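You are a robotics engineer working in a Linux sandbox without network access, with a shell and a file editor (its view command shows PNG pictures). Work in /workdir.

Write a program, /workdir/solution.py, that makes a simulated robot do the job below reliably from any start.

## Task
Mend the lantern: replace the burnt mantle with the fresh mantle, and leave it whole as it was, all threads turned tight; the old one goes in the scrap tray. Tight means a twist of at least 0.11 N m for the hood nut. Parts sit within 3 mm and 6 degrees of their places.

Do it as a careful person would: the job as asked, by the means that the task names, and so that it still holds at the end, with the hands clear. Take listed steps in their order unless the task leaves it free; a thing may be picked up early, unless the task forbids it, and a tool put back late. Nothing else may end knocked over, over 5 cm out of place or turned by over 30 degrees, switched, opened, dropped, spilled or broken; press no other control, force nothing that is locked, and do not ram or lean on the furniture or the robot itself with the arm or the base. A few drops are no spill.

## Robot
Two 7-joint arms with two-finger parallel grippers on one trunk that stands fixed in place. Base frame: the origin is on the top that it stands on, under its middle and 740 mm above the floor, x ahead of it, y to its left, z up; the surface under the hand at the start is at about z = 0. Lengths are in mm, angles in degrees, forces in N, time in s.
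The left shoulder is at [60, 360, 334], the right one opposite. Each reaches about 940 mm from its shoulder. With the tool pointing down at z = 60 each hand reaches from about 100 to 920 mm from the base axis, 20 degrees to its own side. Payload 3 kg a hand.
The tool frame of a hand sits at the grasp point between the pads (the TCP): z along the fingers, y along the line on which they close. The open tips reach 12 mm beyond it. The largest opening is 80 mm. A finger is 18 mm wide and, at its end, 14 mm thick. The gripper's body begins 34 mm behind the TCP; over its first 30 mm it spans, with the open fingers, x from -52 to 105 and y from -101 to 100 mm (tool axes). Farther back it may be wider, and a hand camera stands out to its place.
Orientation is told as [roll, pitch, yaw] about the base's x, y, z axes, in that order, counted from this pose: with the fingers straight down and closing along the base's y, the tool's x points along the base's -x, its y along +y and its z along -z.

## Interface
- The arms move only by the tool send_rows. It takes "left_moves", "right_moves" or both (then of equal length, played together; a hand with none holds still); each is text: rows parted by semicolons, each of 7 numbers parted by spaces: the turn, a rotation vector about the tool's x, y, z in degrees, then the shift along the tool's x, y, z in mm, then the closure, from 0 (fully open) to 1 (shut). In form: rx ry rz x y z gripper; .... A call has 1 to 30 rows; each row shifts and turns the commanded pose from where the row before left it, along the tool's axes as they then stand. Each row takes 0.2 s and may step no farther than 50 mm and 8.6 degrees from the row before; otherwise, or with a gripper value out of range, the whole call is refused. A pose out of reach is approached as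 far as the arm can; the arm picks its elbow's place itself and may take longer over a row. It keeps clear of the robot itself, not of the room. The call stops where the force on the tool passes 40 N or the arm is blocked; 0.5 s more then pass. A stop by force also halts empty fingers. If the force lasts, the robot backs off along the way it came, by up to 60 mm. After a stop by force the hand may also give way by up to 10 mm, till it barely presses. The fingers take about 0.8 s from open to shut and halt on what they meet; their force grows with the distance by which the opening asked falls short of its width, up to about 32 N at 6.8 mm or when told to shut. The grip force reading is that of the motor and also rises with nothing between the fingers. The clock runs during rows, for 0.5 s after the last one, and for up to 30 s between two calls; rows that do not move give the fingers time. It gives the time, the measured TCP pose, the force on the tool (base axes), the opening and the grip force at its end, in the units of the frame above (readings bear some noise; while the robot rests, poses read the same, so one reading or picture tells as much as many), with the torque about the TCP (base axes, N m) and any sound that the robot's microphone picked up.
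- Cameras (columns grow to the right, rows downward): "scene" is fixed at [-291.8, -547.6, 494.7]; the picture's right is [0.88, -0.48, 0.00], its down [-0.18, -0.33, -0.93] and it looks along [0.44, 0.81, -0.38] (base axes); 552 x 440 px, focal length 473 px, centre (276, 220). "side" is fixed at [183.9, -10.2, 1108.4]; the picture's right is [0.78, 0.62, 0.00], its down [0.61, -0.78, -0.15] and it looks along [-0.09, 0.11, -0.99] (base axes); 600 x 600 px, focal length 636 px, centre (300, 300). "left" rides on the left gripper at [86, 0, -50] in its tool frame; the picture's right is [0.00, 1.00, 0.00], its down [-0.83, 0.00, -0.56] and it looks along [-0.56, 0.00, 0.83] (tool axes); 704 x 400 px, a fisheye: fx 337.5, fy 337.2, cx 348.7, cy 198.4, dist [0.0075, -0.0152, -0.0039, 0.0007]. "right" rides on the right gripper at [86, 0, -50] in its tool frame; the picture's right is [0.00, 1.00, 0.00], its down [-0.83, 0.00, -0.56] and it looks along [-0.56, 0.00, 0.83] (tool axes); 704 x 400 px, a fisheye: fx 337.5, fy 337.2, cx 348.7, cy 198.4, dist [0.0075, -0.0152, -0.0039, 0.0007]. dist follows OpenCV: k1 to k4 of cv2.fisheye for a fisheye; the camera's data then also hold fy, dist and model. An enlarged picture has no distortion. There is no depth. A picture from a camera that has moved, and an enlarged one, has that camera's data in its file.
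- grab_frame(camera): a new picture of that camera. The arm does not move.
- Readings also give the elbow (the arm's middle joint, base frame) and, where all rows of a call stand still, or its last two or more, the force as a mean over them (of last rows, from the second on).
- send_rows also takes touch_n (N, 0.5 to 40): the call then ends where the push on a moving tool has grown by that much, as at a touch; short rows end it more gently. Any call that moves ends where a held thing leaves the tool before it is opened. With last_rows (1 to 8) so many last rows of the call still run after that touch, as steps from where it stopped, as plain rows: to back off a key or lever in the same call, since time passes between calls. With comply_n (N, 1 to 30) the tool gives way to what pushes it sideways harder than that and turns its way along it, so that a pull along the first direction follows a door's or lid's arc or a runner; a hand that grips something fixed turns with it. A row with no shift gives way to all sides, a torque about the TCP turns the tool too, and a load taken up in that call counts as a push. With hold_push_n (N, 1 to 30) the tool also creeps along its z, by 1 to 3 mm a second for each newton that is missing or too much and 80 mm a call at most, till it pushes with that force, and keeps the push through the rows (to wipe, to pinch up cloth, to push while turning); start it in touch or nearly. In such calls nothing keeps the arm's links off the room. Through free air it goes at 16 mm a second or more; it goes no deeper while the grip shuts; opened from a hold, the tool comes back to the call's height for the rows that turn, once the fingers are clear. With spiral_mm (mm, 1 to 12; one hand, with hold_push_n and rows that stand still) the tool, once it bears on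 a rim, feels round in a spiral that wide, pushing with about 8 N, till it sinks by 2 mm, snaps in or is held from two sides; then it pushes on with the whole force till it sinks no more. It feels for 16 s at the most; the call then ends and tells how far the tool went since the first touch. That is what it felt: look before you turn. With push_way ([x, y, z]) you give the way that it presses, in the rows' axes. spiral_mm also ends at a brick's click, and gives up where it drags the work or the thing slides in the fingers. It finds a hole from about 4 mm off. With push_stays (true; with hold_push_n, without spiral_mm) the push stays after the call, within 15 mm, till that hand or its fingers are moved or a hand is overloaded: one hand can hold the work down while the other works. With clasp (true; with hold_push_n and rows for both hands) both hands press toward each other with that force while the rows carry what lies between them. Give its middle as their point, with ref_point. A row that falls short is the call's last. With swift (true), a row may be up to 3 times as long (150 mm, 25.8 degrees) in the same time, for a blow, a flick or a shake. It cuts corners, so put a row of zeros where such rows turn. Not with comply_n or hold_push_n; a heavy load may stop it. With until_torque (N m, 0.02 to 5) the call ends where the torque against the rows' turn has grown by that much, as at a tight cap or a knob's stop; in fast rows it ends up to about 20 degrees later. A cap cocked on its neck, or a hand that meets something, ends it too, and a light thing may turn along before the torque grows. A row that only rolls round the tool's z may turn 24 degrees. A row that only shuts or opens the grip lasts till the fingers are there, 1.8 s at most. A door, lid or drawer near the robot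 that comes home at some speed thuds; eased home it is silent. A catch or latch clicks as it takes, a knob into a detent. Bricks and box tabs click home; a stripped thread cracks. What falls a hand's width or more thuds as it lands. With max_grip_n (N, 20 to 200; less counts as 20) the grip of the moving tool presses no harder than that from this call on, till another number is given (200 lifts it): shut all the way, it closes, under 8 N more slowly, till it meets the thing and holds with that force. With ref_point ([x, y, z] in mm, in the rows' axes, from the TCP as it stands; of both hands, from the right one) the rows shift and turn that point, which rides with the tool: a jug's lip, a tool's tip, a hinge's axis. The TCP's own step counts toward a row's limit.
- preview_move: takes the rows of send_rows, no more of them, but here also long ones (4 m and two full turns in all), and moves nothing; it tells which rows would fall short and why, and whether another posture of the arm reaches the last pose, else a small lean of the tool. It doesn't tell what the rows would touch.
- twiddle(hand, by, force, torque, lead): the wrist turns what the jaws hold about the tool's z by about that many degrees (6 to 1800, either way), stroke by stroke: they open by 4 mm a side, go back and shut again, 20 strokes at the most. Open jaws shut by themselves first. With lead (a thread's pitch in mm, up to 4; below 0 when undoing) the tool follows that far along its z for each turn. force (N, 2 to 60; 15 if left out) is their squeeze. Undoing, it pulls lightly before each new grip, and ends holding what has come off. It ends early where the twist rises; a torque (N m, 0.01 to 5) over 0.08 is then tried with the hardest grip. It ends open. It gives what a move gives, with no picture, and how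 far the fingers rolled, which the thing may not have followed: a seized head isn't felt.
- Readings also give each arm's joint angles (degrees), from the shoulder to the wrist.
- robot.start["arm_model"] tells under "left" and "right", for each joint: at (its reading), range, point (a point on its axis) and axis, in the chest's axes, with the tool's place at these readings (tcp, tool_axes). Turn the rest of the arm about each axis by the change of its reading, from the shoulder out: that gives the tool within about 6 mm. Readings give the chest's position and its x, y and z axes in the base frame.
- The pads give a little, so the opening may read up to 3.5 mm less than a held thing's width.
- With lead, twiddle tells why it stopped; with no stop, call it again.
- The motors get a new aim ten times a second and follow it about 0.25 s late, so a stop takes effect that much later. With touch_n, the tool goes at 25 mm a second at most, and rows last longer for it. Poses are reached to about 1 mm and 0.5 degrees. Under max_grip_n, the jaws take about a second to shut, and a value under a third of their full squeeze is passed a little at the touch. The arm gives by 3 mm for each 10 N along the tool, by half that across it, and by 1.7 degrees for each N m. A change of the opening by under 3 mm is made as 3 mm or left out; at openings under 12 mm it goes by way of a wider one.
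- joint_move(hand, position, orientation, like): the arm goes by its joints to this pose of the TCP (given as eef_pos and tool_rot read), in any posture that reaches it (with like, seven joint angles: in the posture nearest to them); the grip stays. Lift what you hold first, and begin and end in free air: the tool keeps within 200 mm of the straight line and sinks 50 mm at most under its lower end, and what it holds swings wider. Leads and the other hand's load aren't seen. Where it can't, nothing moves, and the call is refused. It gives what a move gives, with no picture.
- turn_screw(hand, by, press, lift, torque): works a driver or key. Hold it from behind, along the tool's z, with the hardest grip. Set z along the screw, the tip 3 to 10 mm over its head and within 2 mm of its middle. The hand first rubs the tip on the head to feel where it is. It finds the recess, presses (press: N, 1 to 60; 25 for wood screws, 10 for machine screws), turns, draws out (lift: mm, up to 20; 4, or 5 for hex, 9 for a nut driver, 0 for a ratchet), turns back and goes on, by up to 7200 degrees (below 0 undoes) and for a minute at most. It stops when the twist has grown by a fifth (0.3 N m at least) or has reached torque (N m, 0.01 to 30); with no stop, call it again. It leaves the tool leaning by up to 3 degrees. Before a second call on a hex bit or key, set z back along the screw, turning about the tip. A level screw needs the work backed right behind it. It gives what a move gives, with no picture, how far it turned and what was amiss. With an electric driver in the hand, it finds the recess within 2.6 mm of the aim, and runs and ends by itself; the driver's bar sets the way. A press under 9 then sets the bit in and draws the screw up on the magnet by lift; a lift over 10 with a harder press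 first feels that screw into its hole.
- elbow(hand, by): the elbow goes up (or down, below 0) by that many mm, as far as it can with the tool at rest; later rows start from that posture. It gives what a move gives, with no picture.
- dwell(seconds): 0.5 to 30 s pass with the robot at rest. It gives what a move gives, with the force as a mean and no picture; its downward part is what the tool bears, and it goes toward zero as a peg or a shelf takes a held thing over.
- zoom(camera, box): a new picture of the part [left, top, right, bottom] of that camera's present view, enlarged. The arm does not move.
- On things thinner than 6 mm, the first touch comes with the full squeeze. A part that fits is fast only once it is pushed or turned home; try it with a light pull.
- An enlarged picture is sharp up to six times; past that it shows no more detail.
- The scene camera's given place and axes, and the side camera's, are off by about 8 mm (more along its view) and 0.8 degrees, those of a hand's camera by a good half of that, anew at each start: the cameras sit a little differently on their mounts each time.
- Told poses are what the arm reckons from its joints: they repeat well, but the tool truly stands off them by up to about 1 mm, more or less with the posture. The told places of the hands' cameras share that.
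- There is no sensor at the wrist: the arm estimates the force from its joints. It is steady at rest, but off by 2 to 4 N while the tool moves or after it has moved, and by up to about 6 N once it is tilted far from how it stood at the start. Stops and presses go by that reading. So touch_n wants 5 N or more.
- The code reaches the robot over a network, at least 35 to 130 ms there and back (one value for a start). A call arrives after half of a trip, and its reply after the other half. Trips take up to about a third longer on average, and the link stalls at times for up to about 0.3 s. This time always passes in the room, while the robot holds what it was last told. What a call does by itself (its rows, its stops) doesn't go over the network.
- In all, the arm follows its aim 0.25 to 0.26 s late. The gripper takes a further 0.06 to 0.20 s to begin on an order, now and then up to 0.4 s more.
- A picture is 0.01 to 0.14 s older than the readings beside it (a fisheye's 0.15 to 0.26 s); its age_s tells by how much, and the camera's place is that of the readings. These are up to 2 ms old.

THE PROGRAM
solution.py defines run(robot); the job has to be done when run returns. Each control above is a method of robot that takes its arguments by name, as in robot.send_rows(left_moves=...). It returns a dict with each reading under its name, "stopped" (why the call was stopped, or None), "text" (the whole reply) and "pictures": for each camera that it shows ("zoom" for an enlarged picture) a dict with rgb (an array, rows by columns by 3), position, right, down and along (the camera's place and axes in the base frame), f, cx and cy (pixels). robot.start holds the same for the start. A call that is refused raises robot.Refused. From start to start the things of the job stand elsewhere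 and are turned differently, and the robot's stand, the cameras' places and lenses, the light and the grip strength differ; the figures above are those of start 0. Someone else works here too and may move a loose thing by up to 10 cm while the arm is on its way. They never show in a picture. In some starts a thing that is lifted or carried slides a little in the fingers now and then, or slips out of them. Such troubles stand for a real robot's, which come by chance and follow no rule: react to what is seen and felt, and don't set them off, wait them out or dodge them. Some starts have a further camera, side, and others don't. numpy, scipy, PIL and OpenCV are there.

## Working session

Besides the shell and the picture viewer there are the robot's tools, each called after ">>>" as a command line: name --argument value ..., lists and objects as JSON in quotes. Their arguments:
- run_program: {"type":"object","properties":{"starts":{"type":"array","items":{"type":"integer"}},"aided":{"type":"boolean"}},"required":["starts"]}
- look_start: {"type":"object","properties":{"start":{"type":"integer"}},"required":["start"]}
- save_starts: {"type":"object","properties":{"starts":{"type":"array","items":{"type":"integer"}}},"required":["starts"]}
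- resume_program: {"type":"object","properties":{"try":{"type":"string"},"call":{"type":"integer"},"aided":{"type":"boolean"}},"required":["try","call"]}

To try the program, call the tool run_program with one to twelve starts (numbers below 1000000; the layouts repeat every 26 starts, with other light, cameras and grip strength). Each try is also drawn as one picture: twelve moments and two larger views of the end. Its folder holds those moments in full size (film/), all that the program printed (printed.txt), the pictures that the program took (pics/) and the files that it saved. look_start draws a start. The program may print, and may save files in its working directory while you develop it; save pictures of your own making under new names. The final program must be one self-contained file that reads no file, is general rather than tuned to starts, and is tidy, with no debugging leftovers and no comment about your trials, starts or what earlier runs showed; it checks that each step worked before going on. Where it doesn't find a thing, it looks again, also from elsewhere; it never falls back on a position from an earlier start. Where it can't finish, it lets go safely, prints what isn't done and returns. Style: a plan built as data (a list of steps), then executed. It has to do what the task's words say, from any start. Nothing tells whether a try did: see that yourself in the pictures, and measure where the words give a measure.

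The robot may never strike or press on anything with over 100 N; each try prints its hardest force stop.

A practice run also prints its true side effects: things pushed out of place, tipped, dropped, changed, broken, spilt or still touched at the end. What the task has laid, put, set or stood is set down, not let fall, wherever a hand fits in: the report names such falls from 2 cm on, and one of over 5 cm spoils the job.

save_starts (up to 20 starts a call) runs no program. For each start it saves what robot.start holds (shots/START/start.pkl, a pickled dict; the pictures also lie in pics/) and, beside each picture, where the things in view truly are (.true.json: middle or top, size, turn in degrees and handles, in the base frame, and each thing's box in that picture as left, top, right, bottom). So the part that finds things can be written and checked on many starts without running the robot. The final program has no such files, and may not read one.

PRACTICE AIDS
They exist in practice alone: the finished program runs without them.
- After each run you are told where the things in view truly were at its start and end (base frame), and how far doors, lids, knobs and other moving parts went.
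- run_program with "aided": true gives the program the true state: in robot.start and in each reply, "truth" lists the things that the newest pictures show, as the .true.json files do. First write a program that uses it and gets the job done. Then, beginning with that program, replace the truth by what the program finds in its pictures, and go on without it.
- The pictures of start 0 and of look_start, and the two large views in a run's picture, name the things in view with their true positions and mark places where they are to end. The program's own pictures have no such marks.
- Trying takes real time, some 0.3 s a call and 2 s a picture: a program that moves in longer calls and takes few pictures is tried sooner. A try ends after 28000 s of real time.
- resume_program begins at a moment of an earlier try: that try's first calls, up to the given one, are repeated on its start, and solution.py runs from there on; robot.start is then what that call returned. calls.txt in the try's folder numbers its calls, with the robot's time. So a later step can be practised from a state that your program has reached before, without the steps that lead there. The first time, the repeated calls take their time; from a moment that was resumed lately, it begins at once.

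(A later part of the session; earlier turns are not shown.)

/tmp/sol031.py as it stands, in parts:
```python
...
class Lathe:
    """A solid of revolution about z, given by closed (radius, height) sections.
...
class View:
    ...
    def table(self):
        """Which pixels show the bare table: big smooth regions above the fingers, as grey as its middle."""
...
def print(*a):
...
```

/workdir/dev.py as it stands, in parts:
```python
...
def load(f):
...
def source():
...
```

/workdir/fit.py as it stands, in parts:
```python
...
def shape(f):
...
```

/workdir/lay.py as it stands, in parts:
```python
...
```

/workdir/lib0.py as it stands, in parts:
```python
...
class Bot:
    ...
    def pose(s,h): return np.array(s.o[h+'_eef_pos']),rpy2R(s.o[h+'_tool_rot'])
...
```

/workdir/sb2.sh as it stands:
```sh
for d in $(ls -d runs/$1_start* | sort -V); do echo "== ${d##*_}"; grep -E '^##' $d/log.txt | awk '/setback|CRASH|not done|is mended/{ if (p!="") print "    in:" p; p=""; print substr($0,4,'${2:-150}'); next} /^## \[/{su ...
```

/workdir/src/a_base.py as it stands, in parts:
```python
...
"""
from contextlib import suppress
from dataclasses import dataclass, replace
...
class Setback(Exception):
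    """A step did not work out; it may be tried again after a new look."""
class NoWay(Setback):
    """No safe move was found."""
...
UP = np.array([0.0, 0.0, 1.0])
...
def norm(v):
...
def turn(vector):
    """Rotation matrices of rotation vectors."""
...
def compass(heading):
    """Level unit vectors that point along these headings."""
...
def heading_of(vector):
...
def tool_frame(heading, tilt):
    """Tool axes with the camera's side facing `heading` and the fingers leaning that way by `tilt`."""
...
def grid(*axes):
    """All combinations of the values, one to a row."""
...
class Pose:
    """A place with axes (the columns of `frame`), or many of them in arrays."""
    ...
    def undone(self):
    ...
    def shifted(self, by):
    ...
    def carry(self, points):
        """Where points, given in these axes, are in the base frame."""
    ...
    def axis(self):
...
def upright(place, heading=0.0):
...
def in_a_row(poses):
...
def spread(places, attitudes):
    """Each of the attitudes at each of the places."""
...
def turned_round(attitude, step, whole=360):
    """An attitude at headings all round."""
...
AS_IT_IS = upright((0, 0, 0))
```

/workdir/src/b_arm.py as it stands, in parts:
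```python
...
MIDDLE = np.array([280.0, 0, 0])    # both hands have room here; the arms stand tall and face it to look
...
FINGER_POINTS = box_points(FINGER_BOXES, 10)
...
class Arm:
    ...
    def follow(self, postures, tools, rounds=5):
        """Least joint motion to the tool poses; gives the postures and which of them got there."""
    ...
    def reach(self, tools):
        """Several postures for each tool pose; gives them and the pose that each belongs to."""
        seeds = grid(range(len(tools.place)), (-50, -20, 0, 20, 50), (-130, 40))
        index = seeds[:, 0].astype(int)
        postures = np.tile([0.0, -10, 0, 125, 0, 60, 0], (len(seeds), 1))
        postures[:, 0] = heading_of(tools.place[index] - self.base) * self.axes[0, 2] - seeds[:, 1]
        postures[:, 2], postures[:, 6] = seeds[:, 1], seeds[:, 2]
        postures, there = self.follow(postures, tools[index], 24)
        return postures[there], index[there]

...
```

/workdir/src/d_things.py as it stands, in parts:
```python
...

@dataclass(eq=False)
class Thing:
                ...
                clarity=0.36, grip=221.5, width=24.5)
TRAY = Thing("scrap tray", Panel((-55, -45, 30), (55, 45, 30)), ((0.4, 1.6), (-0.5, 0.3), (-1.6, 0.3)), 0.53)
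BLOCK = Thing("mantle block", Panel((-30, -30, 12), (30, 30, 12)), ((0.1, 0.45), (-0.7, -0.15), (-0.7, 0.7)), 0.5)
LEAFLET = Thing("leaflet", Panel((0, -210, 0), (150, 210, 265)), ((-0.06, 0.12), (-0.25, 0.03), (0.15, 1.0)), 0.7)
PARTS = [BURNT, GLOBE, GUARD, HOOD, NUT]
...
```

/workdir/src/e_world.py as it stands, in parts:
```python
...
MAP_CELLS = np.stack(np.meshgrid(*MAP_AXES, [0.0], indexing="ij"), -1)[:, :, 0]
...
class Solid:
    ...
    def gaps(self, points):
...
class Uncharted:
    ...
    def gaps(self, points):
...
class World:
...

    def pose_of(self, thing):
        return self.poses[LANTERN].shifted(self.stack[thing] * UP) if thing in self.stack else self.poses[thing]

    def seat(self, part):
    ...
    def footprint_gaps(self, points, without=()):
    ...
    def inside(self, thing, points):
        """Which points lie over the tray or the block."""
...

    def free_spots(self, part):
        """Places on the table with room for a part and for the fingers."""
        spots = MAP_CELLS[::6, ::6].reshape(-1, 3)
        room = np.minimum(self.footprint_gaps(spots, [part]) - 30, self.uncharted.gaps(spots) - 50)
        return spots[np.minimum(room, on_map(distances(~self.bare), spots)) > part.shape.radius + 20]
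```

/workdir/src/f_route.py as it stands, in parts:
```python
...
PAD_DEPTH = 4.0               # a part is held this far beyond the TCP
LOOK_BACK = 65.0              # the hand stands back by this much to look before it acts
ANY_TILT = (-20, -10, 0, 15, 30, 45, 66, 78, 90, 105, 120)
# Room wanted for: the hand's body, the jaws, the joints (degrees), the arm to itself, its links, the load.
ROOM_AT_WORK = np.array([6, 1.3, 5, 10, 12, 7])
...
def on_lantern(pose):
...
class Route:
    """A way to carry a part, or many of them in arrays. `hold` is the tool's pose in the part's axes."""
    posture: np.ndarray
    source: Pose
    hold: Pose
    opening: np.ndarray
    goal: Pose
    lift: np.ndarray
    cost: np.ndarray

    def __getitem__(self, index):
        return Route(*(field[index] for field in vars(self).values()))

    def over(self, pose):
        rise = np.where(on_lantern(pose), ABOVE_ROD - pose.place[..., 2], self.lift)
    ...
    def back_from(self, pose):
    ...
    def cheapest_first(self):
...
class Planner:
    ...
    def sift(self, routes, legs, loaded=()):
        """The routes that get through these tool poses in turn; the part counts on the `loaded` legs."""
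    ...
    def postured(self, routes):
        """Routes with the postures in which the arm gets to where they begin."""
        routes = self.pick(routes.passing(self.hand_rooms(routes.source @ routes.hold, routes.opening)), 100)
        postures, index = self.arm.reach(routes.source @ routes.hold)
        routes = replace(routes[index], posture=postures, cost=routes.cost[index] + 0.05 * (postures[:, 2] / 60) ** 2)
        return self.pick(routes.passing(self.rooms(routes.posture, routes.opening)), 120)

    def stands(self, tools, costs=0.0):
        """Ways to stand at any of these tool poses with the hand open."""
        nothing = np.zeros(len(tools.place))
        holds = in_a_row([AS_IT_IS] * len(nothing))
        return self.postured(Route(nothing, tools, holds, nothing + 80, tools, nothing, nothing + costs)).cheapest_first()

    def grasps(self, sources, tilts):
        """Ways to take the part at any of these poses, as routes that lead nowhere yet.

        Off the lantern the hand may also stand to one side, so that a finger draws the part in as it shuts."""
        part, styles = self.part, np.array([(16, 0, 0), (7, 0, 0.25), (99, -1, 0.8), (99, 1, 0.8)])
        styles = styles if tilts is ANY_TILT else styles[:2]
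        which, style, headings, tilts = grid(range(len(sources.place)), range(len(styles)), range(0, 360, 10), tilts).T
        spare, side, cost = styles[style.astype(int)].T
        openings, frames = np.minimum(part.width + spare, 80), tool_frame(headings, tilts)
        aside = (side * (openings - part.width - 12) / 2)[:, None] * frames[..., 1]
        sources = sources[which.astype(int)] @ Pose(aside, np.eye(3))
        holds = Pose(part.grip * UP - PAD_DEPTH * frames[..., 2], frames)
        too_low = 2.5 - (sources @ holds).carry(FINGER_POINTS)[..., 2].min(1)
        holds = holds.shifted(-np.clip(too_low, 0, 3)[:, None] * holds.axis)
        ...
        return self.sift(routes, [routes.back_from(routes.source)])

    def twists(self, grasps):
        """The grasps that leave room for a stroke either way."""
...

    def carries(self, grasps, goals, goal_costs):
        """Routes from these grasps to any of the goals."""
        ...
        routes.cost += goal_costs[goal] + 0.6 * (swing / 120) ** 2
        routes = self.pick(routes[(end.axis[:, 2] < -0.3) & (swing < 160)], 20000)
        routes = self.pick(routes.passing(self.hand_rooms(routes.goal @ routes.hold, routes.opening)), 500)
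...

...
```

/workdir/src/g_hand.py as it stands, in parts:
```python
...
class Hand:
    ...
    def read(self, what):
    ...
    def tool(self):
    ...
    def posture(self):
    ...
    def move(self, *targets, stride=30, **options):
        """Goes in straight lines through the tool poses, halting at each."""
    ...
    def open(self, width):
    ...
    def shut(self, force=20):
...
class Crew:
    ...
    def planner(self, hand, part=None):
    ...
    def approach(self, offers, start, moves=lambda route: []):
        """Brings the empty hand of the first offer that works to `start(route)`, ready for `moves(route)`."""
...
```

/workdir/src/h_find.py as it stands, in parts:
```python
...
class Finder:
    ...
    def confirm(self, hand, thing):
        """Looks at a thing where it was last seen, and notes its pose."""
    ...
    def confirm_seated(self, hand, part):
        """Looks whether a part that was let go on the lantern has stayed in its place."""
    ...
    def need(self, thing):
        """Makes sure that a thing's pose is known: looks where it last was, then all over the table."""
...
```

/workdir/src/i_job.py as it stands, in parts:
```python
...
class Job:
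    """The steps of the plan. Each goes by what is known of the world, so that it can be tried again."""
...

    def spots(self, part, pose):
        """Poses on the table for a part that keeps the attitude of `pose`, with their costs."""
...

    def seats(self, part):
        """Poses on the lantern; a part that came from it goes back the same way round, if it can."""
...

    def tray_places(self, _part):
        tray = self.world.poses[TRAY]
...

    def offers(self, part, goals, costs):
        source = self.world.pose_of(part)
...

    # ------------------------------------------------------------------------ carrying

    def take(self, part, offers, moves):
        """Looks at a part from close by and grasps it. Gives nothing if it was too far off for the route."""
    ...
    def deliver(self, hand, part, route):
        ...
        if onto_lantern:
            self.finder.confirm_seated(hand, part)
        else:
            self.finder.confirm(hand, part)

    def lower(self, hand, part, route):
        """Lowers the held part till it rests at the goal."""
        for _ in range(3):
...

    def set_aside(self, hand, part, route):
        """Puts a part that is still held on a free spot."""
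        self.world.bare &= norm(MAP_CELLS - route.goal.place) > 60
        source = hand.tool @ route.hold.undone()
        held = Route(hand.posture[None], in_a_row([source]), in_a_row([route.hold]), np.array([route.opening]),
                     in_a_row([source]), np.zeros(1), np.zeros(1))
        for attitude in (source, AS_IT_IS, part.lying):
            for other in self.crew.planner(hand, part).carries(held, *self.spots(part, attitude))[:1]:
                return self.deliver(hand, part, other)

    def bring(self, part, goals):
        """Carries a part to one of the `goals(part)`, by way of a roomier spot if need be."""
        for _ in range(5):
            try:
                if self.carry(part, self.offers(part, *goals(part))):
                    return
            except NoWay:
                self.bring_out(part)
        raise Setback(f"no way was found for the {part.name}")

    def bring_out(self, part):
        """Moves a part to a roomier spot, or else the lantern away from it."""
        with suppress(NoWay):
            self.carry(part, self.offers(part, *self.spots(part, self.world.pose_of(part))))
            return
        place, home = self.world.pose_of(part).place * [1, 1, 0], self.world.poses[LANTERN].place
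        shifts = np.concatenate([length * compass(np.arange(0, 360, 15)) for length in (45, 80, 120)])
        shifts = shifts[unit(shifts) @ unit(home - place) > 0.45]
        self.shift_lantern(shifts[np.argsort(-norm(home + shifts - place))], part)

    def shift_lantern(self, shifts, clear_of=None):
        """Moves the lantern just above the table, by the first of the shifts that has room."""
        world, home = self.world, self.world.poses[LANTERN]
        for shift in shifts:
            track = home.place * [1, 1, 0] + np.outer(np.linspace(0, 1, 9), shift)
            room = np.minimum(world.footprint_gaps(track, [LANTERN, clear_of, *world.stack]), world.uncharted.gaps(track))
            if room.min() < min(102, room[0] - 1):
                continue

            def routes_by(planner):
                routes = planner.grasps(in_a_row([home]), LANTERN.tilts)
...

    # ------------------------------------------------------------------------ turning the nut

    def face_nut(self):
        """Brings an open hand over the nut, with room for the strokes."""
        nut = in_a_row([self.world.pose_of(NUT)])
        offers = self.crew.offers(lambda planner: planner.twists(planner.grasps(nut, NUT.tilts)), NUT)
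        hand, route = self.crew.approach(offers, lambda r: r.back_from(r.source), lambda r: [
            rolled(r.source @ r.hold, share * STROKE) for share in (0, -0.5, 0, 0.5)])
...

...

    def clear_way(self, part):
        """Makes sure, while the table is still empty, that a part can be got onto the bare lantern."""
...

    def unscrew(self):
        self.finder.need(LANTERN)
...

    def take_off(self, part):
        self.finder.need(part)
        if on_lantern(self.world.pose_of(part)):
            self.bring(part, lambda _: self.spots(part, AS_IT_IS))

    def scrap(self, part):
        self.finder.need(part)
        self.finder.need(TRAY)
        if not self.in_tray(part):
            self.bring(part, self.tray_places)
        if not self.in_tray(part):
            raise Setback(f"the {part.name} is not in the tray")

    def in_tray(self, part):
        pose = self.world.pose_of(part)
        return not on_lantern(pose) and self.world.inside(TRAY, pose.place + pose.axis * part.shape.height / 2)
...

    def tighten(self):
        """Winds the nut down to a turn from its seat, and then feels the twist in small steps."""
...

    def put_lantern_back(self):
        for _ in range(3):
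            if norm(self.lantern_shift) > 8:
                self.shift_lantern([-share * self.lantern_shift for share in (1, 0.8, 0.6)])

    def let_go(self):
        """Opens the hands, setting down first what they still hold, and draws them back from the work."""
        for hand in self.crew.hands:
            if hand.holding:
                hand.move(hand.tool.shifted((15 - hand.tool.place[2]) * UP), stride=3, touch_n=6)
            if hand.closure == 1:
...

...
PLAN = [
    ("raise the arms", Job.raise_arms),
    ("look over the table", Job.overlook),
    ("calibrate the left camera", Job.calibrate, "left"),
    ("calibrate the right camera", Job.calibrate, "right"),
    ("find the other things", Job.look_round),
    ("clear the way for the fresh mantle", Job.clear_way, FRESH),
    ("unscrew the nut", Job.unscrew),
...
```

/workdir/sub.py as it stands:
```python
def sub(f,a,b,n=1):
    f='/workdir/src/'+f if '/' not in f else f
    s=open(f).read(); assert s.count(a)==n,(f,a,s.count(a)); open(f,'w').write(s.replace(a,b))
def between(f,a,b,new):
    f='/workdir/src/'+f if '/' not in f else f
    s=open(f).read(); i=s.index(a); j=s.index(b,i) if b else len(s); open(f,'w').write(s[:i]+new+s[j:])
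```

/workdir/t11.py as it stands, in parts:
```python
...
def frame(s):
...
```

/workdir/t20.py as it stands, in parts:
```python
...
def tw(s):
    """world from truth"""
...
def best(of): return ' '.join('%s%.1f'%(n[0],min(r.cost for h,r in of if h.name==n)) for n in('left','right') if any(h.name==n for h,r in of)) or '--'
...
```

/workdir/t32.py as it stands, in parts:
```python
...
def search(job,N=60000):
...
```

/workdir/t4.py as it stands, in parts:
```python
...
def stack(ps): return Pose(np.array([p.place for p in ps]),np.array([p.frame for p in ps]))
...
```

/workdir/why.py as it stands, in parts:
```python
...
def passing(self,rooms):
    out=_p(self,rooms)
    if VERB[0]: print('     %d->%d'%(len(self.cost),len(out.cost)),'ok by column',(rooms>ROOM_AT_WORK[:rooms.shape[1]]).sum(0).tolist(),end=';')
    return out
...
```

```bash
cd /workdir && timeout 500 python3 t32.py 0 0 2 4 7 2>&1 | sed 's/  */ /g;s/\. / /g'; free -m | head -2
```

```text
0 fresh [ 82 239 0.] lantern [190 50 0.]
 left handok 136 ik 1482 ok 0
 0.51 [ 6 10 10 78 6.] h95 t52 s-0 up14 [-24 -35 125 164 38 62 -32.] (6, 'ball19/l5', 16)
 0.51 [ 6 10 8 85 6.] h95 t52 s-0 up14 [131 21 -39 166 19 53 -16.] (6, 'ball19/l5', 16)
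 right handok 136 ik 1138 ok 16
 1.30 [ 8 7 18 152 22.] h274 t-33 s-0 up14 [-19 -81 112 123 129 53 -73.] (8, 'hand', 14)
 1.30 [ 8 7 7 161 30.] h274 t-34 s-0 up13 [ 87 39 4 107 157 0 -162.] (8, 'hand', 14)
2 fresh [213 312 13.] lantern [190 150 0.]
 left handok 5 ik 58 ok 1
 1.04 [ 7 1 6 72 45.] h212 t38 s-0 up6 [-91 -37 116 168 75 66 -22.] (7, 'hand', 23)
 0.85 [ 5 1 6 78 51.] h211 t40 s0 up6 [ 66 22 -49 168 62 52 -16.] (5, 'hand', 23)
 right handok 5 ik 65 ok 0
 0.87 [ 7 1 13 154 10.] h212 t38 s-0 up6 [ 87 75 -34 51 53 98 23.] (7, 'hand', 23)
 0.87 [ 7 1 13 154 32.] h211 t40 s0 up8 [68 71 5 51 19 91 34.] (7, 'hand', 23)
4 fresh [124 184 0.] lantern [170 113 0.]
 left no hand room [-5.1 8.5] h292 t32 s0 up11
 right no hand room [-5.1 8.5] h292 t32 s0 up11
7 fresh [ 90 174 0.] lantern [190 150 0.]
 left handok 147 ik 1146 ok 11
 1.16 [ 8 8 6 72 16.] h42 t31 s0 up10 [-147 76 -62 168 81 71 -83.] (7, 'hand', 15)
 1.13 [ 7 10 6 71 17.] h41 t31 s0 up13 [ 35 -80 118 168 83 76 -84.] (7, 'hand', 15)
 right handok 147 ik 1493 ok 53
 1.61 [ 10 8 46 148 22.] h39 t31 s0 up11 [ 87 30 -0 128 -90 22 -47.] (10, 'hand', 1)
 1.56 [ 9 9 46 148 21.] h38 t29 s-0 up12 [ 77 30 10 128 -89 25 -50.] (9, 'hand', 15)
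               total        used        free      shared  buff/cache   available
Mem:            3984         473        3447          13         284        3511
```

```bash
cd /workdir && for f in runs/0[23]*/log.txt; do awk -v f=${f#runs/} '/^## \[/ && !/setback/{step=$0; sub(/^## \[[^]]*\]/,"",step)} /max_grip/{t0=$4; p0=$8} /left the tool/{print f, step, "shut",t0,p0,"| slip", $4,$5,$6,$7,$8}' $f; done | sed 's/log.txt//' | cut -c1-190; grep -l "left the tool" runs/*/printed.txt | wc -l; grep -h -i "thud\|sound\|heard" runs/031*/log.txt | cut -c1-60,130-330 | head
```

```text
028_start5/  take off the hood shut t425 (159.7,-100.7,208.4) | slip t426 r5 (159.2,-100.9,262.7) h20 t0
031_start21/  put on the nut shut t903 (349.5,29.0,15.7) | slip t908 r8 (305.3,82.0,207.9) h170 t0
031_start21/  put on the nut shut t903 (349.5,29.0,15.7) | slip r26] setback: the right arm
031_start21/  put on the nut shut t934 (339.1,-79.6,14.7) | slip t935 r6 (339.6,-80.1,63.4) h168 t0
031_start21/  put on the nut shut t934 (339.1,-79.6,14.7) | slip r26] setback: the right arm
031_start3/  tighten the nut shut t1027 (238.9,50.1,226.4) | slip t1035 r1 {'hold_push_n': 11} (237.0,48.7,225.3)
031_start3/  tighten the nut shut t1027 (238.9,50.1,226.4) | slip r32] setback: the right arm
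031_start8/  put on the hood shut t754 (315.9,-147.3,24.1) | slip t755 r21 (316.2,-147.0,66.7) h150 t10
031_start8/  put on the hood shut t754 (315.9,-147.3,24.1) | slip r18] setback: the left arm
031_start8/  put on the nut shut t960 (287.9,-119.9,15.6) | slip t970 r1 (290.8,-118.9,261.9) h60 t1
031_start8/  put on the nut shut t960 (287.9,-119.9,15.6) | slip r23] setback: the left arm
7
580 right send_ t908 r8  (305.3,82.0,207.9) h170 t0 F (-0.2,: the held thing left the tool; the commanded pose is now the measured one heard: thud
550 left send_ t970 r1  (290.8,-118.9,261.9) h60 t1 F (0.5,1 the held thing left the tool; the commanded pose is now the measured one heard: thud
```

```bash
cd /workdir && ./sb2.sh 031 130 | head -70; for f in $(grep -l "left the tool" runs/*/printed.txt runs/*/log.txt 2>/dev/null); do echo $f $(grep -c "left the tool" $f); done | head -20
```

```text
== start1
    in: withdraw the hands
[635 t938 r27] the lantern is mended
== start3
    in: tighten the nut
[638 t965 r29]   setback: the right arm stopped: stopped in row 1 (right hand): the force on the tool passed its limit at 58 N (th
[643 t970 r29]   setback: the lantern is not where it was expected
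[703 t1035 r32]   setback: the right arm stopped: stopped in row 1 (right hand): the held thing left the tool; the commanded pose 
== start5
    in: withdraw the hands
[625 t929 r26] the lantern is mended
== start6
    in: unscrew the nut
[301 t462 r13]   setback: the nut does not come off its thread
    in: withdraw the hands
[708 t1102 r31] the lantern is mended
== start8
    in: put on the hood
[430 t755 r18]   setback: the left arm stopped: stopped in row 4 (left hand): the held thing left the tool; the commanded pose is 
    in: put on the nut
[467 t815 r20]   setback: the fingers did not close on the hood nut
[550 t970 r23]   setback: the left arm stopped: stopped in row 1 (left hand): the held thing left the tool; the commanded pose is 
== start10
    in: calibrate the right camera
[54 t112 r4]   setback: the left arm finds no way to its rest
[54 t112 r4]   setback: the left arm finds no way to its rest
[54 t112 r4]   setback: the left arm finds no way to its rest
== start13
    in: tighten the nut
[443 t726 r18]   setback: the nut is not seen on the rod
[449 t731 r19]   setback: the nut is not seen on the rod
[455 t736 r19]   setback: the nut is not seen on the rod
== start14
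    in: withdraw the hands
[711 t1068 r30] the lantern is mended
== start15
    in: withdraw the hands
[638 t949 r27] the lantern is mended
== start17
    in: raise the arms
[12 t28 r0]   setback: the right arm stopped: stopped in row 21 (right hand): the arm was blocked (hand on something outside); the
[24 t56 r1]   setback: the right arm stopped: stopped in row 18 (right hand): the arm was blocked; the commanded pose is now the m
[25 t58 r1]   setback: the right arm stopped: stopped in row 5 (right hand): the arm was blocked; the commanded pose is now the me
== start20
    in: withdraw the hands
[681 t1060 r28] the lantern is mended
== start21
    in: unscrew the nut
[296 t440 r14]   setback: the nut does not come off its thread
    in: put on the nut
[580 t908 r26]   setback: the right arm stopped: stopped in row 4 (right hand): the held thing left the tool; the commanded pose i
[604 t935 r26]   setback: the right arm stopped: stopped in row 5 (right hand): the held thing left the tool; the commanded pose i
runs/008_start1/printed.txt 1
runs/009_start1/printed.txt 1
runs/012_start1/printed.txt 1
runs/031_start21/printed.txt 1
runs/031_start3/printed.txt 1
runs/031_start8/printed.txt 1
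runs/032_start21/printed.txt 1
runs/028_start5/log.txt 1
runs/031_start21/log.txt 4
runs/031_start3/log.txt 2
runs/031_start8/log.txt 4
```

```bash
cd /workdir && cp -r src src_bak034 && cat > e.py <<'EOF'
from sub import *
between('d_things.py','@dataclass(eq=False)','TRAY = Thing','''@dataclass(frozen=True)
class Grip:
    """A way to hold a part: how far above its foot, its width there, and the hand's leans against its axis."""
    height: float
    width: float
    tilts: tuple = (0,)
    cost: float = 0.0
    headings: tuple = tuple(range(0, 360, 10))
    roll: float = 0.0


@dataclass(eq=False)
class Thing:
    name: str
    shape: object
    colour: tuple = None      # spans of its redness, blueness and brightness against the table
    clarity: float = 0.45     # the score that its outline usually gets in a picture
    seat: float = 0.0         # height of a part's foot on the lantern
    thread: float = 0.0       # how far above its seat a part begins to screw on
    grips: tuple = ()         # those that keep the hand clear of the lantern's rod
    table_grips: tuple = ()   # further ones, for moving it about on the table
    leans: tuple = (0,)       # the leans of its axis at which it can rest
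    tipping: tuple = ()       # if it has a wrong way up: the grip that turns it over, and the lean to let go at

    @property
    def two_ended(self):
        return max(self.leans) == 90

    @property
    def rims(self):
        """Points round its foot and round its top."""
        rim = self.shape.radius * compass(np.arange(0, 360, 30))
        return np.r_[rim, rim + self.shape.height * UP]

    @property
    def reversed(self):
        return Pose(self.shape.height * UP, turn([180, 0, 0]))

    def leaning(self, lean):
        """Its pose when it touches the table at the origin with its axis leaning by so much."""
        sine, cosine = np.sin(np.radians(lean)), np.cos(np.radians(lean))
        lowest = (np.concatenate(self.shape.sections) @ [-sine, cosine]).min()
        return Pose(np.array([sine * self.shape.height / 2, 0, -lowest]), turn([0, -lean, 0]))

    def rest_like(self, pose):
        """The lean at which it can rest that is nearest to that of the pose."""
        lean = min(lean_of(pose), 180 - lean_of(pose)) if self.two_ended else lean_of(pose)
        return min(self.leans, key=lambda rest: abs(rest - lean))

    @property
    def attitudes(self):
        """The ways it may rest on a level surface."""
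        if self is LEAFLET:
            return turned_round(AS_IT_IS, 5)
        if self in (TRAY, BLOCK):
            return turned_round(AS_IT_IS, 6, 180)
        return in_a_row([AS_IT_IS] + [attitude for lean in self.leans[1:] for attitude in turned_round(
            self.leaning(lean), 15 if lean < 180 else 360, 180 if self.two_ended else 360)])


def lean_of(pose):
    return np.degrees(np.arccos(np.clip(pose.axis[..., 2], -1, 1)))


ANY_TILT = (-33, -20, -10, 0, 15, 30, 40, 48, 66, 78, 90, 105, 120)
BELLY = [(11.4, 8), (12.5, 13), (12.9, 19), (12.5, 25), (11.4, 30)]
MANTLE_SHAPE = Lathe([[(4.75, 0), (8.4, 0), (8.4, 5.5), *BELLY, (8.4, 32.5), (8.4, 38), (4.75, 38)]],
                     [(4.75, 0), (7.95, 0), (7.95, 38), (4.75, 38)], BELLY)
MANTLE_GRIPS = Grip(21, 24, ANY_TILT), Grip(30, 24, ANY_TILT, 0.6), Grip(19, 38, (90,), 0.6, roll=90)
NUT = Thing("hood nut",
            Lathe([[(3.2, 0), (8, 0), (8, 4), (12.4, 4), (12.4, 13.2), (11.7, 14), (3.2, 14)]],
                  [(3.35, 0), (8, 0), (12.5, 4.3), (12.5, 13.2), (11.7, 14), (3.35, 14)]),
            ((0.0, 0.7), (-2.0, -0.35), (-1.3, 0.8)), 0.6, seat=209, thread=6,
            grips=(Grip(12.5, 24.5), Grip(10, 24.5, (55, 70), 2)),
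            table_grips=(Grip(12.5, 24.5, (-20, 15, 30), 0.2), Grip(9, 24.5, (80, 90, 105, 120, 150, 165, 180, 200), 0.2)),
            leans=(0, 180, 90), tipping=(Grip(4, 24.5, (-140, -135), headings=(0, 180)), 97))
HOOD = Thing("hood",
             Lathe([[(3.5, 0), (32, 0), (32, 2.5), (17, 10), (17, 21.3), (16.3, 22), (3.5, 22)]],
                   [(3.5, 0), (32, 0), (32, 2.5), (17, 10), (16.3, 22), (3.5, 22)]),
             ((-1.0, -0.1), (-0.5, 0.1), (-1.6, 0.2)), 0.48, seat=187, grips=(Grip(18.5, 33.5),),
             table_grips=(Grip(19.5, 33.5, (-20, 15, 30), 0.2), Grip(1, 63.5, (150, 165, 180, 200), 0.2)),
             leans=(0, 180, 129), tipping=(Grip(1, 63.5, (-135, -130, -120, -100), headings=(0, 180)), 66))
GUARD = Thing("guard",
              Lathe([[(26.5, foot), (30, foot), (30, foot + 8.3), (29.3, foot + 9), (26.5, foot + 9)] for foot in (0, 49)],
                    [(26.5, 0), (30, 0), (29.3, 9), (26.5, 9), (30, 49), (30, 57), (29.3, 58), (26.5, 58)]),
              ((-0.15, 0.3), (-0.4, 0.2), (-1.6, 1.0)), 0.55, seat=129, grips=(Grip(51, 59.5, (40,)),),
              table_grips=(Grip(51, 59.5, ANY_TILT, 0.2),), leans=(0, 90))
GLOBE = Thing("globe",
              Lathe([[(20.5, 0), (24, 0), (24, 55), (20.5, 55)]],
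                    [(20.5, 0), (24, 0), (20.5, 55), (23.3, 55), (24, 54.3)], clear=True),
              ((-0.07, 0.07), (-0.08, 0.1), (-0.35, 0.35)), 0.42, seat=129, grips=(Grip(46, 47.5, (42,)),),
              table_grips=(Grip(46, 47.5, ANY_TILT, 0.2),), leans=(0, 90))
BURNT = Thing("burnt mantle", MANTLE_SHAPE, ((-0.4, 0.5), (-0.6, 0.3), (-3, -0.45)), seat=140,
              grips=(Grip(22, 24, (40,)),), table_grips=MANTLE_GRIPS, leans=(0, 90))
FRESH = Thing("fresh mantle", MANTLE_SHAPE, ((0.0, 0.25), (-0.4, -0.04), (-0.35, 1.2)), 0.54, seat=140,
              grips=(Grip(21, 24, (40, 48, 66)),), table_grips=MANTLE_GRIPS, leans=(0, 90))
LANTERN = Thing("lantern",
                Lathe([[(0, 8), (55, 8), (55, 65), (45, 85), (15, 100), (12, 124), (34.5, 124), (34.5, 134), (30.5, 134),
                        (30.5, 129), (19.7, 129), (19.7, 136), (8, 136), (8, 140), (4, 140), (4, 184), (3, 184), (3, 224),
                        (2, 225), (0, 225)]],
                      [(34.5, 134), (30.5, 134), (19.7, 136), (8, 140), (4, 184), (2, 225)]),
                clarity=0.36, grips=(Grip(221.5, 24.5),), table_grips=(Grip(221.5, 24.5, (-20, 20, 40), 0.5),))
''')
between('f_route.py','ANY_TILT =','# Room wanted','')
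sub('f_route.py','    opening: np.ndarray\n','    width: np.ndarray\n    opening: np.ndarray\n')
sub('f_route.py','Route(nothing, tools, holds, nothing + 80,','Route(nothing, tools, holds, nothing, nothing + 80,')
between('f_route.py','    def grasps(self','    def twists','''    def grasps(self, sources, grips, styles=CENTRED):
        """Ways to take the part at any of these poses, as routes that lead nowhere yet."""
        which, heading, tilt, height, width, roll, cost, spare, side, dearer = np.array([
            (which, heading, tilt, grip.height, grip.width, grip.roll, grip.cost, *style) for grip in grips
            for which, heading, tilt, style in product(range(len(sources.place)), grip.headings, grip.tilts, styles)]).T
        openings, frames = np.minimum(width + spare, 80), tool_frame(heading, tilt) @ turn(np.outer(roll, UP))
        aside = (side * (openings - width - 12) / 2)[:, None] * frames[..., 1]
        sources = sources[which.astype(int)] @ Pose(aside, np.eye(3))
        holds = Pose(np.outer(height, UP) - PAD_DEPTH * frames[..., 2], frames)
        too_low = 2.5 - (sources @ holds).carry(FINGER_POINTS)[..., 2].min(1)
        holds = holds.shifted(-np.clip(too_low, 0, 3)[:, None] * holds.axis)
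        tools, routes = sources @ holds, Route(cost, sources, holds, width, openings, sources, 0 * cost, cost + dearer)
        routes = self.postured(routes[(np.abs(tools.frame[:, 2, 1]) < 0.1) & (tools.axis[:, 2] < -0.3)])
        return self.sift(routes, [routes.back_from(routes.source)])

''')
sub('f_route.py','# Room wanted','''# How the open fingers stand round a part: spare opening, side, cost. From one side, a finger draws it in as it shuts.
CENTRED = ((16, 0, 0), (7, 0, 0.25))
ONE_SIDED = ((99, -1, 0.8), (99, 1, 0.8))
# Room wanted''')
sub('f_route.py','(swing < 160)','(swing < 175)')
sub('f_route.py','0.05 * (postures[:, 2] / 60) ** 2)','norm(postures[:, [2, 4]] / 270) ** 2)')
between('b_arm.py','        seeds = grid(','        postures, there = self.follow(postures, tools[index], 24)','''        seeds = grid(range(len(tools.place)), (-50, -20, 0, 20, 50), (-130, 40))
        index = seeds[:, 0].astype(int)
        postures = np.tile([0.0, -10, 0, 125, 0, 60, 0], (len(seeds), 1))
        postures[:, 0] = heading_of(tools.place[index] - self.base) * self.axes[0, 2] - seeds[:, 1]
        postures[:, 2], postures[:, 4], postures[:, 6] = seeds[:, 1], np.resize([0, 70, 0, -70], len(seeds)), seeds[:, 2]
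''')
sub('a_base.py','import suppress','import contextmanager, suppress')
sub('e_world.py','    def pose_of(self','''    @contextmanager
    def supposing(self, poses=(), stack=None):
        """For a while, some things are taken to be elsewhere, or other parts to be on the lantern."""
        real = self.poses, self.stack
        self.poses, self.stack = self.poses | dict(poses), self.stack if stack is None else stack
        try:
            yield
        finally:
            self.poses, self.stack = real

    def pose_of(self''')
between('i_job.py','    def spots(self','    def seats(self','''    def spots(self, part, lean=0, drops=(0,)):
        """Poses on the table, or so far above it, for a part that leans by so much; with their costs."""
        world = self.world
        places = world.free_spots(part)
        places = places[norm(places - world.pose_of(part).place) > 60]
        goals = spread(np.concatenate([places + drop * UP for drop in drops]), turned_round(part.leaning(lean), 30))
        costs = (norm(goals.place - world.poses[LANTERN].place) + norm(goals.place - MIDDLE)) / 500
        for thing in {TRAY, FRESH}.intersection(world.poses) - {part}:
            costs += 2 * np.exp(-(norm(goals.place - world.poses[thing].place) / 130) ** 2)
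        return goals, costs + (goals.place[:, 2] - part.leaning(lean).place[2]) / 10

''')
between('i_job.py','    def offers(self','    # ------------------------------------------------------------------------ carrying','''    # ------------------------------------------------------------------------ how they may get there

    def offers(self, part, goals, costs):
        source = self.world.pose_of(part)
        sources = in_a_row([source, source @ part.reversed][:1 + (part.two_ended and part.rest_like(source) > 0)])
        by_the_rod = on_lantern(source) or on_lantern(goals).any()
        ways = (part.grips, CENTRED) if by_the_rod else (part.grips + part.table_grips, CENTRED + ONE_SIDED)
        return self.crew.offers(lambda planner: planner.carries(planner.grasps(sources, *ways), goals, costs), part)

    def relays(self, part):
        """Routes that take a part to another spot as it is."""
        return self.offers(part, *self.spots(part, part.rest_like(self.world.pose_of(part))))

    def turnovers(self, part):
        """Routes that set a part on its edge, so that it settles nearer to upright."""
        (grip, lean), sources = part.tipping, self.world.pose_of(part) @ turned_round(AS_IT_IS, 10)
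        goals = self.spots(part, lean, (0, 6))
        return self.crew.offers(lambda planner: planner.carries(planner.grasps(sources, [grip]), *goals), part)

    def twists(self):
        nut = in_a_row([self.world.seat(NUT)])
        with self.world.supposing(stack={part: part.seat for part in PARTS}):
            return self.crew.offers(lambda planner: planner.twists(planner.grasps(nut, NUT.grips[:1])), NUT)

    def lantern_moves(self, shift):
        def routes_by(planner):
            routes = planner.grasps(in_a_row([self.world.poses[LANTERN]]), LANTERN.grips + LANTERN.table_grips)
            routes = replace(routes, goal=routes.source.shifted(shift))
            return planner.sift(routes, [routes.goal @ routes.hold, routes.back_from(routes.goal)]).cheapest_first()

        return self.crew.offers(routes_by, LANTERN) if self.world.lantern_can_shift(shift) else []

    def next_moves(self, part, goals):
        """Routes to the `goals(part)`, or else such as bring the part nearer to having one."""
        world = self.world
        if part.tipping and part.rest_like(world.pose_of(part)) > 90:
            return self.turnovers(part) or self.relays(part)
        if offers := self.offers(part, *goals(part)):
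            return offers
        for hand, route in self.relays(part)[:4] if part not in world.stack else ():
            with world.supposing({part: route.goal}):
                if self.offers(part, *goals(part)):
                    return [(hand, route)]
        return []

''')
sub('e_world.py','    def free_spots(self','''    def lantern_can_shift(self, shift):
        """Whether its feet keep clear of all things on the way, or move straight away from those that are close."""
        shares = np.linspace(0, 1, 12)
        track = self.poses[LANTERN].place + np.outer(shares, shift)
        room = np.minimum(self.footprint_gaps(track, [LANTERN, *self.stack]), self.uncharted.gaps(track))
        return (room > np.minimum(102, room[0] - 1 + 0.85 * shares * norm(shift))).all()

    def free_spots(self''')
EOF
python3 e.py; grep -n "lying\|\.width\|\.tilts\|\.grip\b" src/[g-i]*.py t20.py | cut -c1-170
```

```text
src/i_job.py:113:            if abs(hand.read("grip_width") - part.width) > 6:
src/i_job.py:167:        for attitude in (source, AS_IT_IS, part.lying):
src/i_job.py:201:                routes = planner.grasps(in_a_row([home]), LANTERN.tilts)
src/i_job.py:229:        offers = self.crew.offers(lambda planner: planner.twists(planner.grasps(nut, NUT.tilts)), NUT)
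src/i_job.py:241:        if abs(hand.read("grip_width") - NUT.width) > 5:
t20.py:10:    w.poses[FRESH]=upright(c-19*UP) if m.get('tilt',0)<45 else upright(c*[1,1,0],m['yaw']+90)@FRESH.lying
t20.py:21:    o=[best(job.crew.offers(lambda p:p.twists(p.grasps(nut,NUT.tilts)),NUT))]
```

```bash
cd /workdir && cat > e.py <<'EOF'
from sub import *
sub('e_world.py','''        self.poses, self.stack = self.poses | dict(poses), self.stack if stack is None else stack
''','''        self.poses = self.poses | dict(poses)
        self.stack = {part: height for part, height in self.stack.items() if part not in poses} if stack is None else stack
''')
between('i_job.py','    def next_moves(self','    # ------------------------------------------------------------------------ carrying','''    def detours(self, part, routes):
        """Routes that bring a part nearer to having some of the `routes()`."""
        if part.tipping and part.rest_like(self.world.pose_of(part)) > 90:
            return self.turnovers(part) or self.relays(part)
        for hand, route in self.relays(part)[:4]:
            with self.world.supposing({part: route.goal}):
                if routes():
                    return [(hand, route)]
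        return []

''')
sub('i_job.py','abs(hand.read("grip_width") - part.width)','abs(hand.read("grip_width") - route.width)')
sub('i_job.py','abs(hand.read("grip_width") - NUT.width)','abs(hand.read("grip_width") - route.width)')
sub('i_job.py','''            self.finder.confirm_seated(hand, part)
        else:
            self.finder.confirm(hand, part)
''','''            self.finder.confirm_seated(hand, part)
        elif abs(lean_of(route.goal) - part.rest_like(route.goal)) > 3:
            world.lost.add(part)
        else:
            self.finder.confirm(hand, part)
''')
between('i_job.py','    def set_aside(self','    # ------------------------------------------------------------------------ turning the nut','''    def set_aside(self, hand, part, route):
        """Puts a part that is still held on a free spot."""
        self.world.bare &= norm(MAP_CELLS - route.goal.place) > 60
        source = in_a_row([hand.tool @ route.hold.undone()])
        held = replace(route[None], posture=hand.posture[None], source=source)
        for lean in (part.rest_like(source[0]), *part.leans):
            for other in self.crew.planner(hand, part).carries(held, *self.spots(part, lean))[:1]:
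                return self.deliver(hand, part, other)

    def bring(self, part, routes, arrived):
        """Moves a part till it has `arrived()`: by one of the `routes()`, if need be by detours or after making room."""
        def moves():
            return routes() or self.detours(part, routes)

        for _ in range(8):
            self.finder.need(part)
            if arrived():
                return
            try:
                self.carry(part, moves() or moves())
            except NoWay:
                self.make_room(moves)
        raise Setback(f"the {part.name} does not get to its place")

    def make_room(self, moves):
        """Shifts the lantern to a place nearby at which there are `moves()` and the nut can be turned."""
        world, home = self.world, self.world.poses[LANTERN]
        shifts = np.concatenate([length * compass(np.arange(0, 360, 20)) for length in (40, 75, 110, 150)])
        shifts = shifts[np.argsort(norm(shifts) + 0.8 * norm(home.place + shifts - MIDDLE))]
        for shift in filter(world.lantern_can_shift, shifts):
            with world.supposing({LANTERN: home.shifted(shift)}):
                roomy = moves() and self.twists()
            with suppress(NoWay):
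                if roomy:
                    return self.shift_lantern(shift)
        raise Setback("there is no room to work in")

    def shift_lantern(self, shift):
        """Takes the lantern by its top and moves it just above the table."""
        world = self.world
        hand, route = self.take(LANTERN, self.lantern_moves(shift), lambda r: [r.goal @ r.hold])
        if hand:
            grasp = route.source @ route.hold
            hand.shut(200)
            try:
                hand.move(grasp.shifted(4 * UP), grasp.shifted(shift + 4 * UP), grasp.shifted(shift - 0.5 * UP), stride=6)
            finally:
                moved = (hand.tool.place - grasp.place) * [1, 1, 0]
                self.lantern_shift += moved
                world.poses[LANTERN] = world.poses[LANTERN].shifted(moved)
                hand.open(route.opening)
            hand.move(route.back_from(world.poses[LANTERN]), stride=12)
            self.finder.confirm(hand, LANTERN)

''')
sub('i_job.py','return self.crew.offers(routes_by, LANTERN) if self.world.lantern_can_shift(shift) else []','return self.crew.offers(routes_by, LANTERN)')
sub('i_job.py','''        nut = in_a_row([self.world.pose_of(NUT)])
        offers = self.crew.offers(lambda planner: planner.twists(planner.grasps(nut, NUT.tilts)), NUT)
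        hand, route = self.crew.approach(offers, lambda''','''        hand, route = self.crew.approach(self.twists(), lambda''')
sub('i_job.py','''        places = world.free_spots(part)
        places = places[norm(places - world.pose_of(part).place) > 60]
''','''        places = world.free_spots(part)
''')
sub('e_world.py','''self.footprint_gaps(spots, [part]) - 30''','''self.footprint_gaps(spots) - 30''')
between('i_job.py','    def clear_way(self','    def unscrew','''    def clear_way(self):
        """Makes sure, while the table is still empty, that the nut can be turned and the fresh mantle put on."""
        def routes():
            with self.world.supposing(stack={}):
                return self.offers(FRESH, *self.seats(FRESH))

        for _ in range(6):
            self.finder.need(FRESH)
            turnable = self.twists()
            if turnable and routes():
                return
            try:
                self.carry(FRESH, turnable and self.detours(FRESH, routes))
            except NoWay:
                self.make_room(lambda: routes() or self.detours(FRESH, routes))
        raise Setback("no way was found for the fresh mantle")

''')
between('i_job.py','    def take_off(self','    def tighten','''    def take_off(self, part):
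        self.bring(part, lambda: self.offers(part, *self.spots(part)), lambda: not on_lantern(self.world.pose_of(part)))

    def scrap(self, part):
        def in_tray():
            pose = self.world.pose_of(part)
            return not on_lantern(pose) and self.world.inside(TRAY, pose.place + pose.axis * part.shape.height / 2)

        self.finder.need(TRAY)
        self.bring(part, lambda: self.offers(part, *self.tray_places()), in_tray)

    def put_on(self, part):
        self.bring(part, lambda: self.offers(part, *self.seats(part)), lambda: part in self.world.stack)

''')
sub('i_job.py','def tray_places(self, _part)','def tray_places(self)')
sub('i_job.py','Job.clear_way, FRESH)','Job.clear_way)')
between('i_job.py','    def put_lantern_back','    def let_go','''    def put_lantern_back(self):
        for share in (1, 1, 0.8, 0.6):
            shift = -share * self.lantern_shift
            if norm(self.lantern_shift) > 8 and self.world.lantern_can_shift(shift):
                with suppress(NoWay):
                    self.shift_lantern(shift)
        if norm(self.lantern_shift) > 45:
            raise Setback("the lantern is not back in its place")

''')
sub('/workdir/t20.py','FRESH.lying','FRESH.leaning(90)')
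EOF
python3 e.py; cat > t33.py <<'EOF'
from t20 import *
def sim(s,seed=0):
    job=tw(s); w=job.world; w.random=np.random.default_rng(seed); log=[]; t=time.time()
    job.finder.need=lambda p:None
    def carry(part,offers):
        if not offers: raise NoWay('x')
        h,r=offers[0]; log.append('%s:%s%.1f'%(part.name[:5],h.name[0],r.cost)+('' if on_lantern(r.goal) else '>%d,%d'%tuple(r.goal.place[:2])))
        w.stack.pop(part,None); w.poses.pop(part,None)
        if on_lantern(r.goal): w.stack[part]=part.seat
        else: w.poses[part]=r.goal
    def shift(sh):
        of=job.lantern_moves(sh)
        if not of: raise NoWay('x')
        log.append('SHIFT%d,%d'%tuple(sh[:2])); w.poses[LANTERN]=w.poses[LANTERN].shifted(sh); job.lantern_shift+=sh
    job.carry,job.shift_lantern=carry,shift
    try:
        for what,step,*a in PLAN[5:-1]:
            if step in(Job.unscrew,Job.tighten): log.append('tw'+best(job.twists())); continue
            step(job,*a)
            if step is Job.clear_way:
                log.append('[%.0fs]'%(time.time()-t))
                if SHORT: break
    except Setback as e: log.append('FAIL '+str(e))
    print(s,' '.join(log),'%.0fs'%(time.time()-t),flush=True)
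SHORT=int(sys.argv[1])
for s in sys.argv[2:]: sim(int(s)%26,int(s)//26)
EOF
export OMP_NUM_THREADS=1 OPENBLAS_NUM_THREADS=1; (timeout 560 python3 t33.py 1 0 2 4 7 9 > /tmp/a.txt 2>&1 &  timeout 560 python3 t33.py 1 16 19 22 11 18 23 8 12 > /tmp/b.txt 2>&1; wait); cat /tmp/a.txt /tmp/b.txt
```

```text
0 FAIL there is no room to work in 80s
2 FAIL there is no room to work in 10s
4 SHIFT37,-13 fresh:r4.9>410,240 [29s] 29s
7 SHIFT84,-70 fresh:r2.6>410,-30 [48s] 48s
9 SHIFT57,48 [14s] 14s
16 SHIFT-6,-39 fresh:r3.8>380,30 [53s] 53s
19 SHIFT37,-64 fresh:r4.1>363,-69 [16s] 16s
22 SHIFT70,25 fresh:l2.8>350,-240 [29s] 29s
11 fresh:r1.4>350,-30 [11s] 11s
18 fresh:r3.7>380,90 [10s] 10s
23 fresh:l1.5>350,-30 [12s] 12s
8 [2s] 2s
12 [2s] 2s
```

```bash
cd /workdir && cat > t34.py <<'EOF'
from t32 import *
import t32; t32.SIDE=0
for s,sh in ((0,(110,-40,0)),(2,(110,-40,0))):
    job=tw(s); w=job.world
    shifts = np.concatenate([length * compass(np.arange(0, 360, 20)) for length in (40, 75, 110, 150)])
    print(s,[tuple(int(v) for v in x[:2]) for x in shifts if w.lantern_can_shift(x)], w.poses[BLOCK].place, heading_of(w.poses[BLOCK].frame[:,0]), w.poses[FRESH].axis)
    w.poses[LANTERN]=w.poses[LANTERN].shifted(np.array(sh)); search(job,30000)
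    VERB[0]=1; print(best(job.relays(FRESH))); VERB[0]=0
EOF
python3 t34.py 2>&1 | sed 's/  */ /g;s/\. / /g;s/ok by column//g'
```

```text
0 [(40, 0), (37, 13), (30, 25), (20, 34), (6, 39), (-6, 39), (-19, 34), (30, -25), (37, -13), (75, 0), (70, 25), (57, 48), (37, 64), (-37, 64), (70, -25), (110, 0), (103, 37), (84, 70), (103, -37), (150, 0), (140, -51)] [180 250 0.] 0.0 [0 0 1.]
 left handok 104 ik 979 ok 163
 1.93 [12 14 11 91 31.] h110 t56 s0 up14 [ 30 23 35 163 -16 56 16.] (19, 'hand', 24)
 1.93 [12 14 14 59 31.] h110 t56 s0 up14 [ -9 51 58 160 -48 75 43.] (19, 'hand', 24)
 right handok 104 ik 737 ok 92
 1.93 [ 12 14 17 155 31.] h110 t56 s0 up14 [ 54 41 29 119 147 27 -5.] (19, 'hand', 24)
 1.72 [ 10 14 28 153 45.] h115 t56 s0 up12 [ 83 36 1 122 136 38 18.] (13, 'hand', 24)
 3024->18  [19, 582]; 35->16  [35, 35, 16, 29, 35, 35]; 16->16  [16, 16, 16, 16, 16, 16]; 20000->9112  [9112, 19345]; 500->137  [298, 298, 287, 298, 146, 298]; 120->0  [120, 120, 0, 120, 120, 120]; 3024->18  [19, 582]; 153->52  [153, 153, 142, 153, 58, 153]; 52->44  [52, 52, 52, 52, 44, 52]; 20000->8538  [8538, 19727]; 500->82  [123, 123, 104, 123, 100, 123]; 120->0  [0, 120, 120, 120, 119, 120];--
2 [(40, 0), (37, 13), (-30, 25), (-37, 13), (-40, 0), (-37, -13), (-30, -25), (20, -34), (30, -25), (37, -13), (-70, 25), (-75, 0), (-70, -25), (70, -25), (-110, 0), (103, -37), (140, -51)] [224 347 0.] -114.00000000000001 [-0.42261826 -0.90630779 0 ]
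 left handok 91 ik 900 ok 1
 1.18 [ 7 2 6 69 45.] h213 t38 s-0 up8 [-83 -47 112 168 81 77 -23.] (9, 'hand', 24)
 0.91 [ 6 1 5 60 14.] h212 t35 s0 up7 [-75 -55 111 169 87 84 -23.] (11, 'hand', 24)
 right handok 91 ik 1072 ok 17
 1.38 [ 9 2 43 161 20.] h287 t-23 s-0 up8 [ 72 45 8 108 40 10 -68.] (11, 'hand', 14)
 1.38 [ 9 2 39 160 37.] h287 t-23 s-0 up8 [ 61 46 17 110 13 6 -49.] (11, 'hand', 14)
 304->0  [13, 120]; 0->0  [0, 0, 0, 0, 0, 0]; 0->0  [0, 0, 0, 0, 0, 0]; 0->0  [0, 0]; 0->0  [0, 0, 0, 0, 0, 0]; 0->0  [0, 0, 0, 0, 0, 0]; 304->0  [13, 120]; 0->0  [0, 0, 0, 0, 0, 0]; 0->0  [0, 0, 0, 0, 0, 0]; 0->0  [0, 0]; 0->0  [0, 0, 0, 0, 0, 0]; 0->0  [0, 0, 0, 0, 0, 0];--
```

```bash
cd /workdir && python3 - <<'EOF'
from t11 import *
from PIL import Image
import json
ims=[]
for s in (2,28,54,19,45,25):
    for cam in ('side','scene','left','right'):
        try: T=json.load(open(f'shots/{s}/pics/000_{cam}.true.json'))
        except Exception: continue
        T=T if isinstance(T,list) else T['things']
        m=[t for t in T if t['name']=='fresh mantle']
        if m:
            m=m[0]; b=[t for t in T if t['name']=='mantle block']
            print(s,cam,{k:m[k] for k in m if k not in('name','box','handles')}, b and (b[0]['centre'],b[0]['yaw']))
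            x=(m['box'][0]+m['box'][2])/2;y=(m['box'][1]+m['box'][3])/2
            ims.append(Image.open(f'shots/{s}/pics/000_{cam}.png').convert('RGB').crop((x-45,y-45,x+45,y+45)).resize((270,270),3)); break
im=Image.new('RGB',(270*len(ims),270))
for k,i in enumerate(ims): im.paste(i,(270*k,0))
im.save('/tmp/v.png')
EOF
```

```text
2 side {'centre': [205.0, 295.0, 12.0], 'size': [25.0, 24.0, 38.0], 'yaw': -25.0, 'tilt': 90, 'foot_top_z': [-4.0, 27.0]} ([224.0, 347.0, 13.0], -114.0)
28 side {'centre': [205.0, 295.0, 12.0], 'size': [25.0, 24.0, 38.0], 'yaw': -25.0, 'tilt': 90, 'foot_top_z': [-4.0, 27.0]} []
54 side {'centre': [205.0, 295.0, 12.0], 'size': [25.0, 24.0, 38.0], 'yaw': -25.0, 'tilt': 90, 'foot_top_z': [-4.0, 27.0]} []
19 side {'centre': [164.0, 35.0, 12.0], 'size': [25.0, 24.0, 38.0], 'yaw': -34.0, 'tilt': 90, 'foot_top_z': [-5.0, 29.0]} []
45 side {'centre': [164.0, 35.0, 12.0], 'size': [25.0, 24.0, 38.0], 'yaw': -34.0, 'tilt': 90, 'foot_top_z': [-5.0, 29.0]} []
25 side {'centre': [333.0, -167.0, 12.0], 'size': [25.0, 24.0, 38.0], 'yaw': 176.0, 'tilt': 90, 'foot_top_z': [-4.0, 27.0]} []
```

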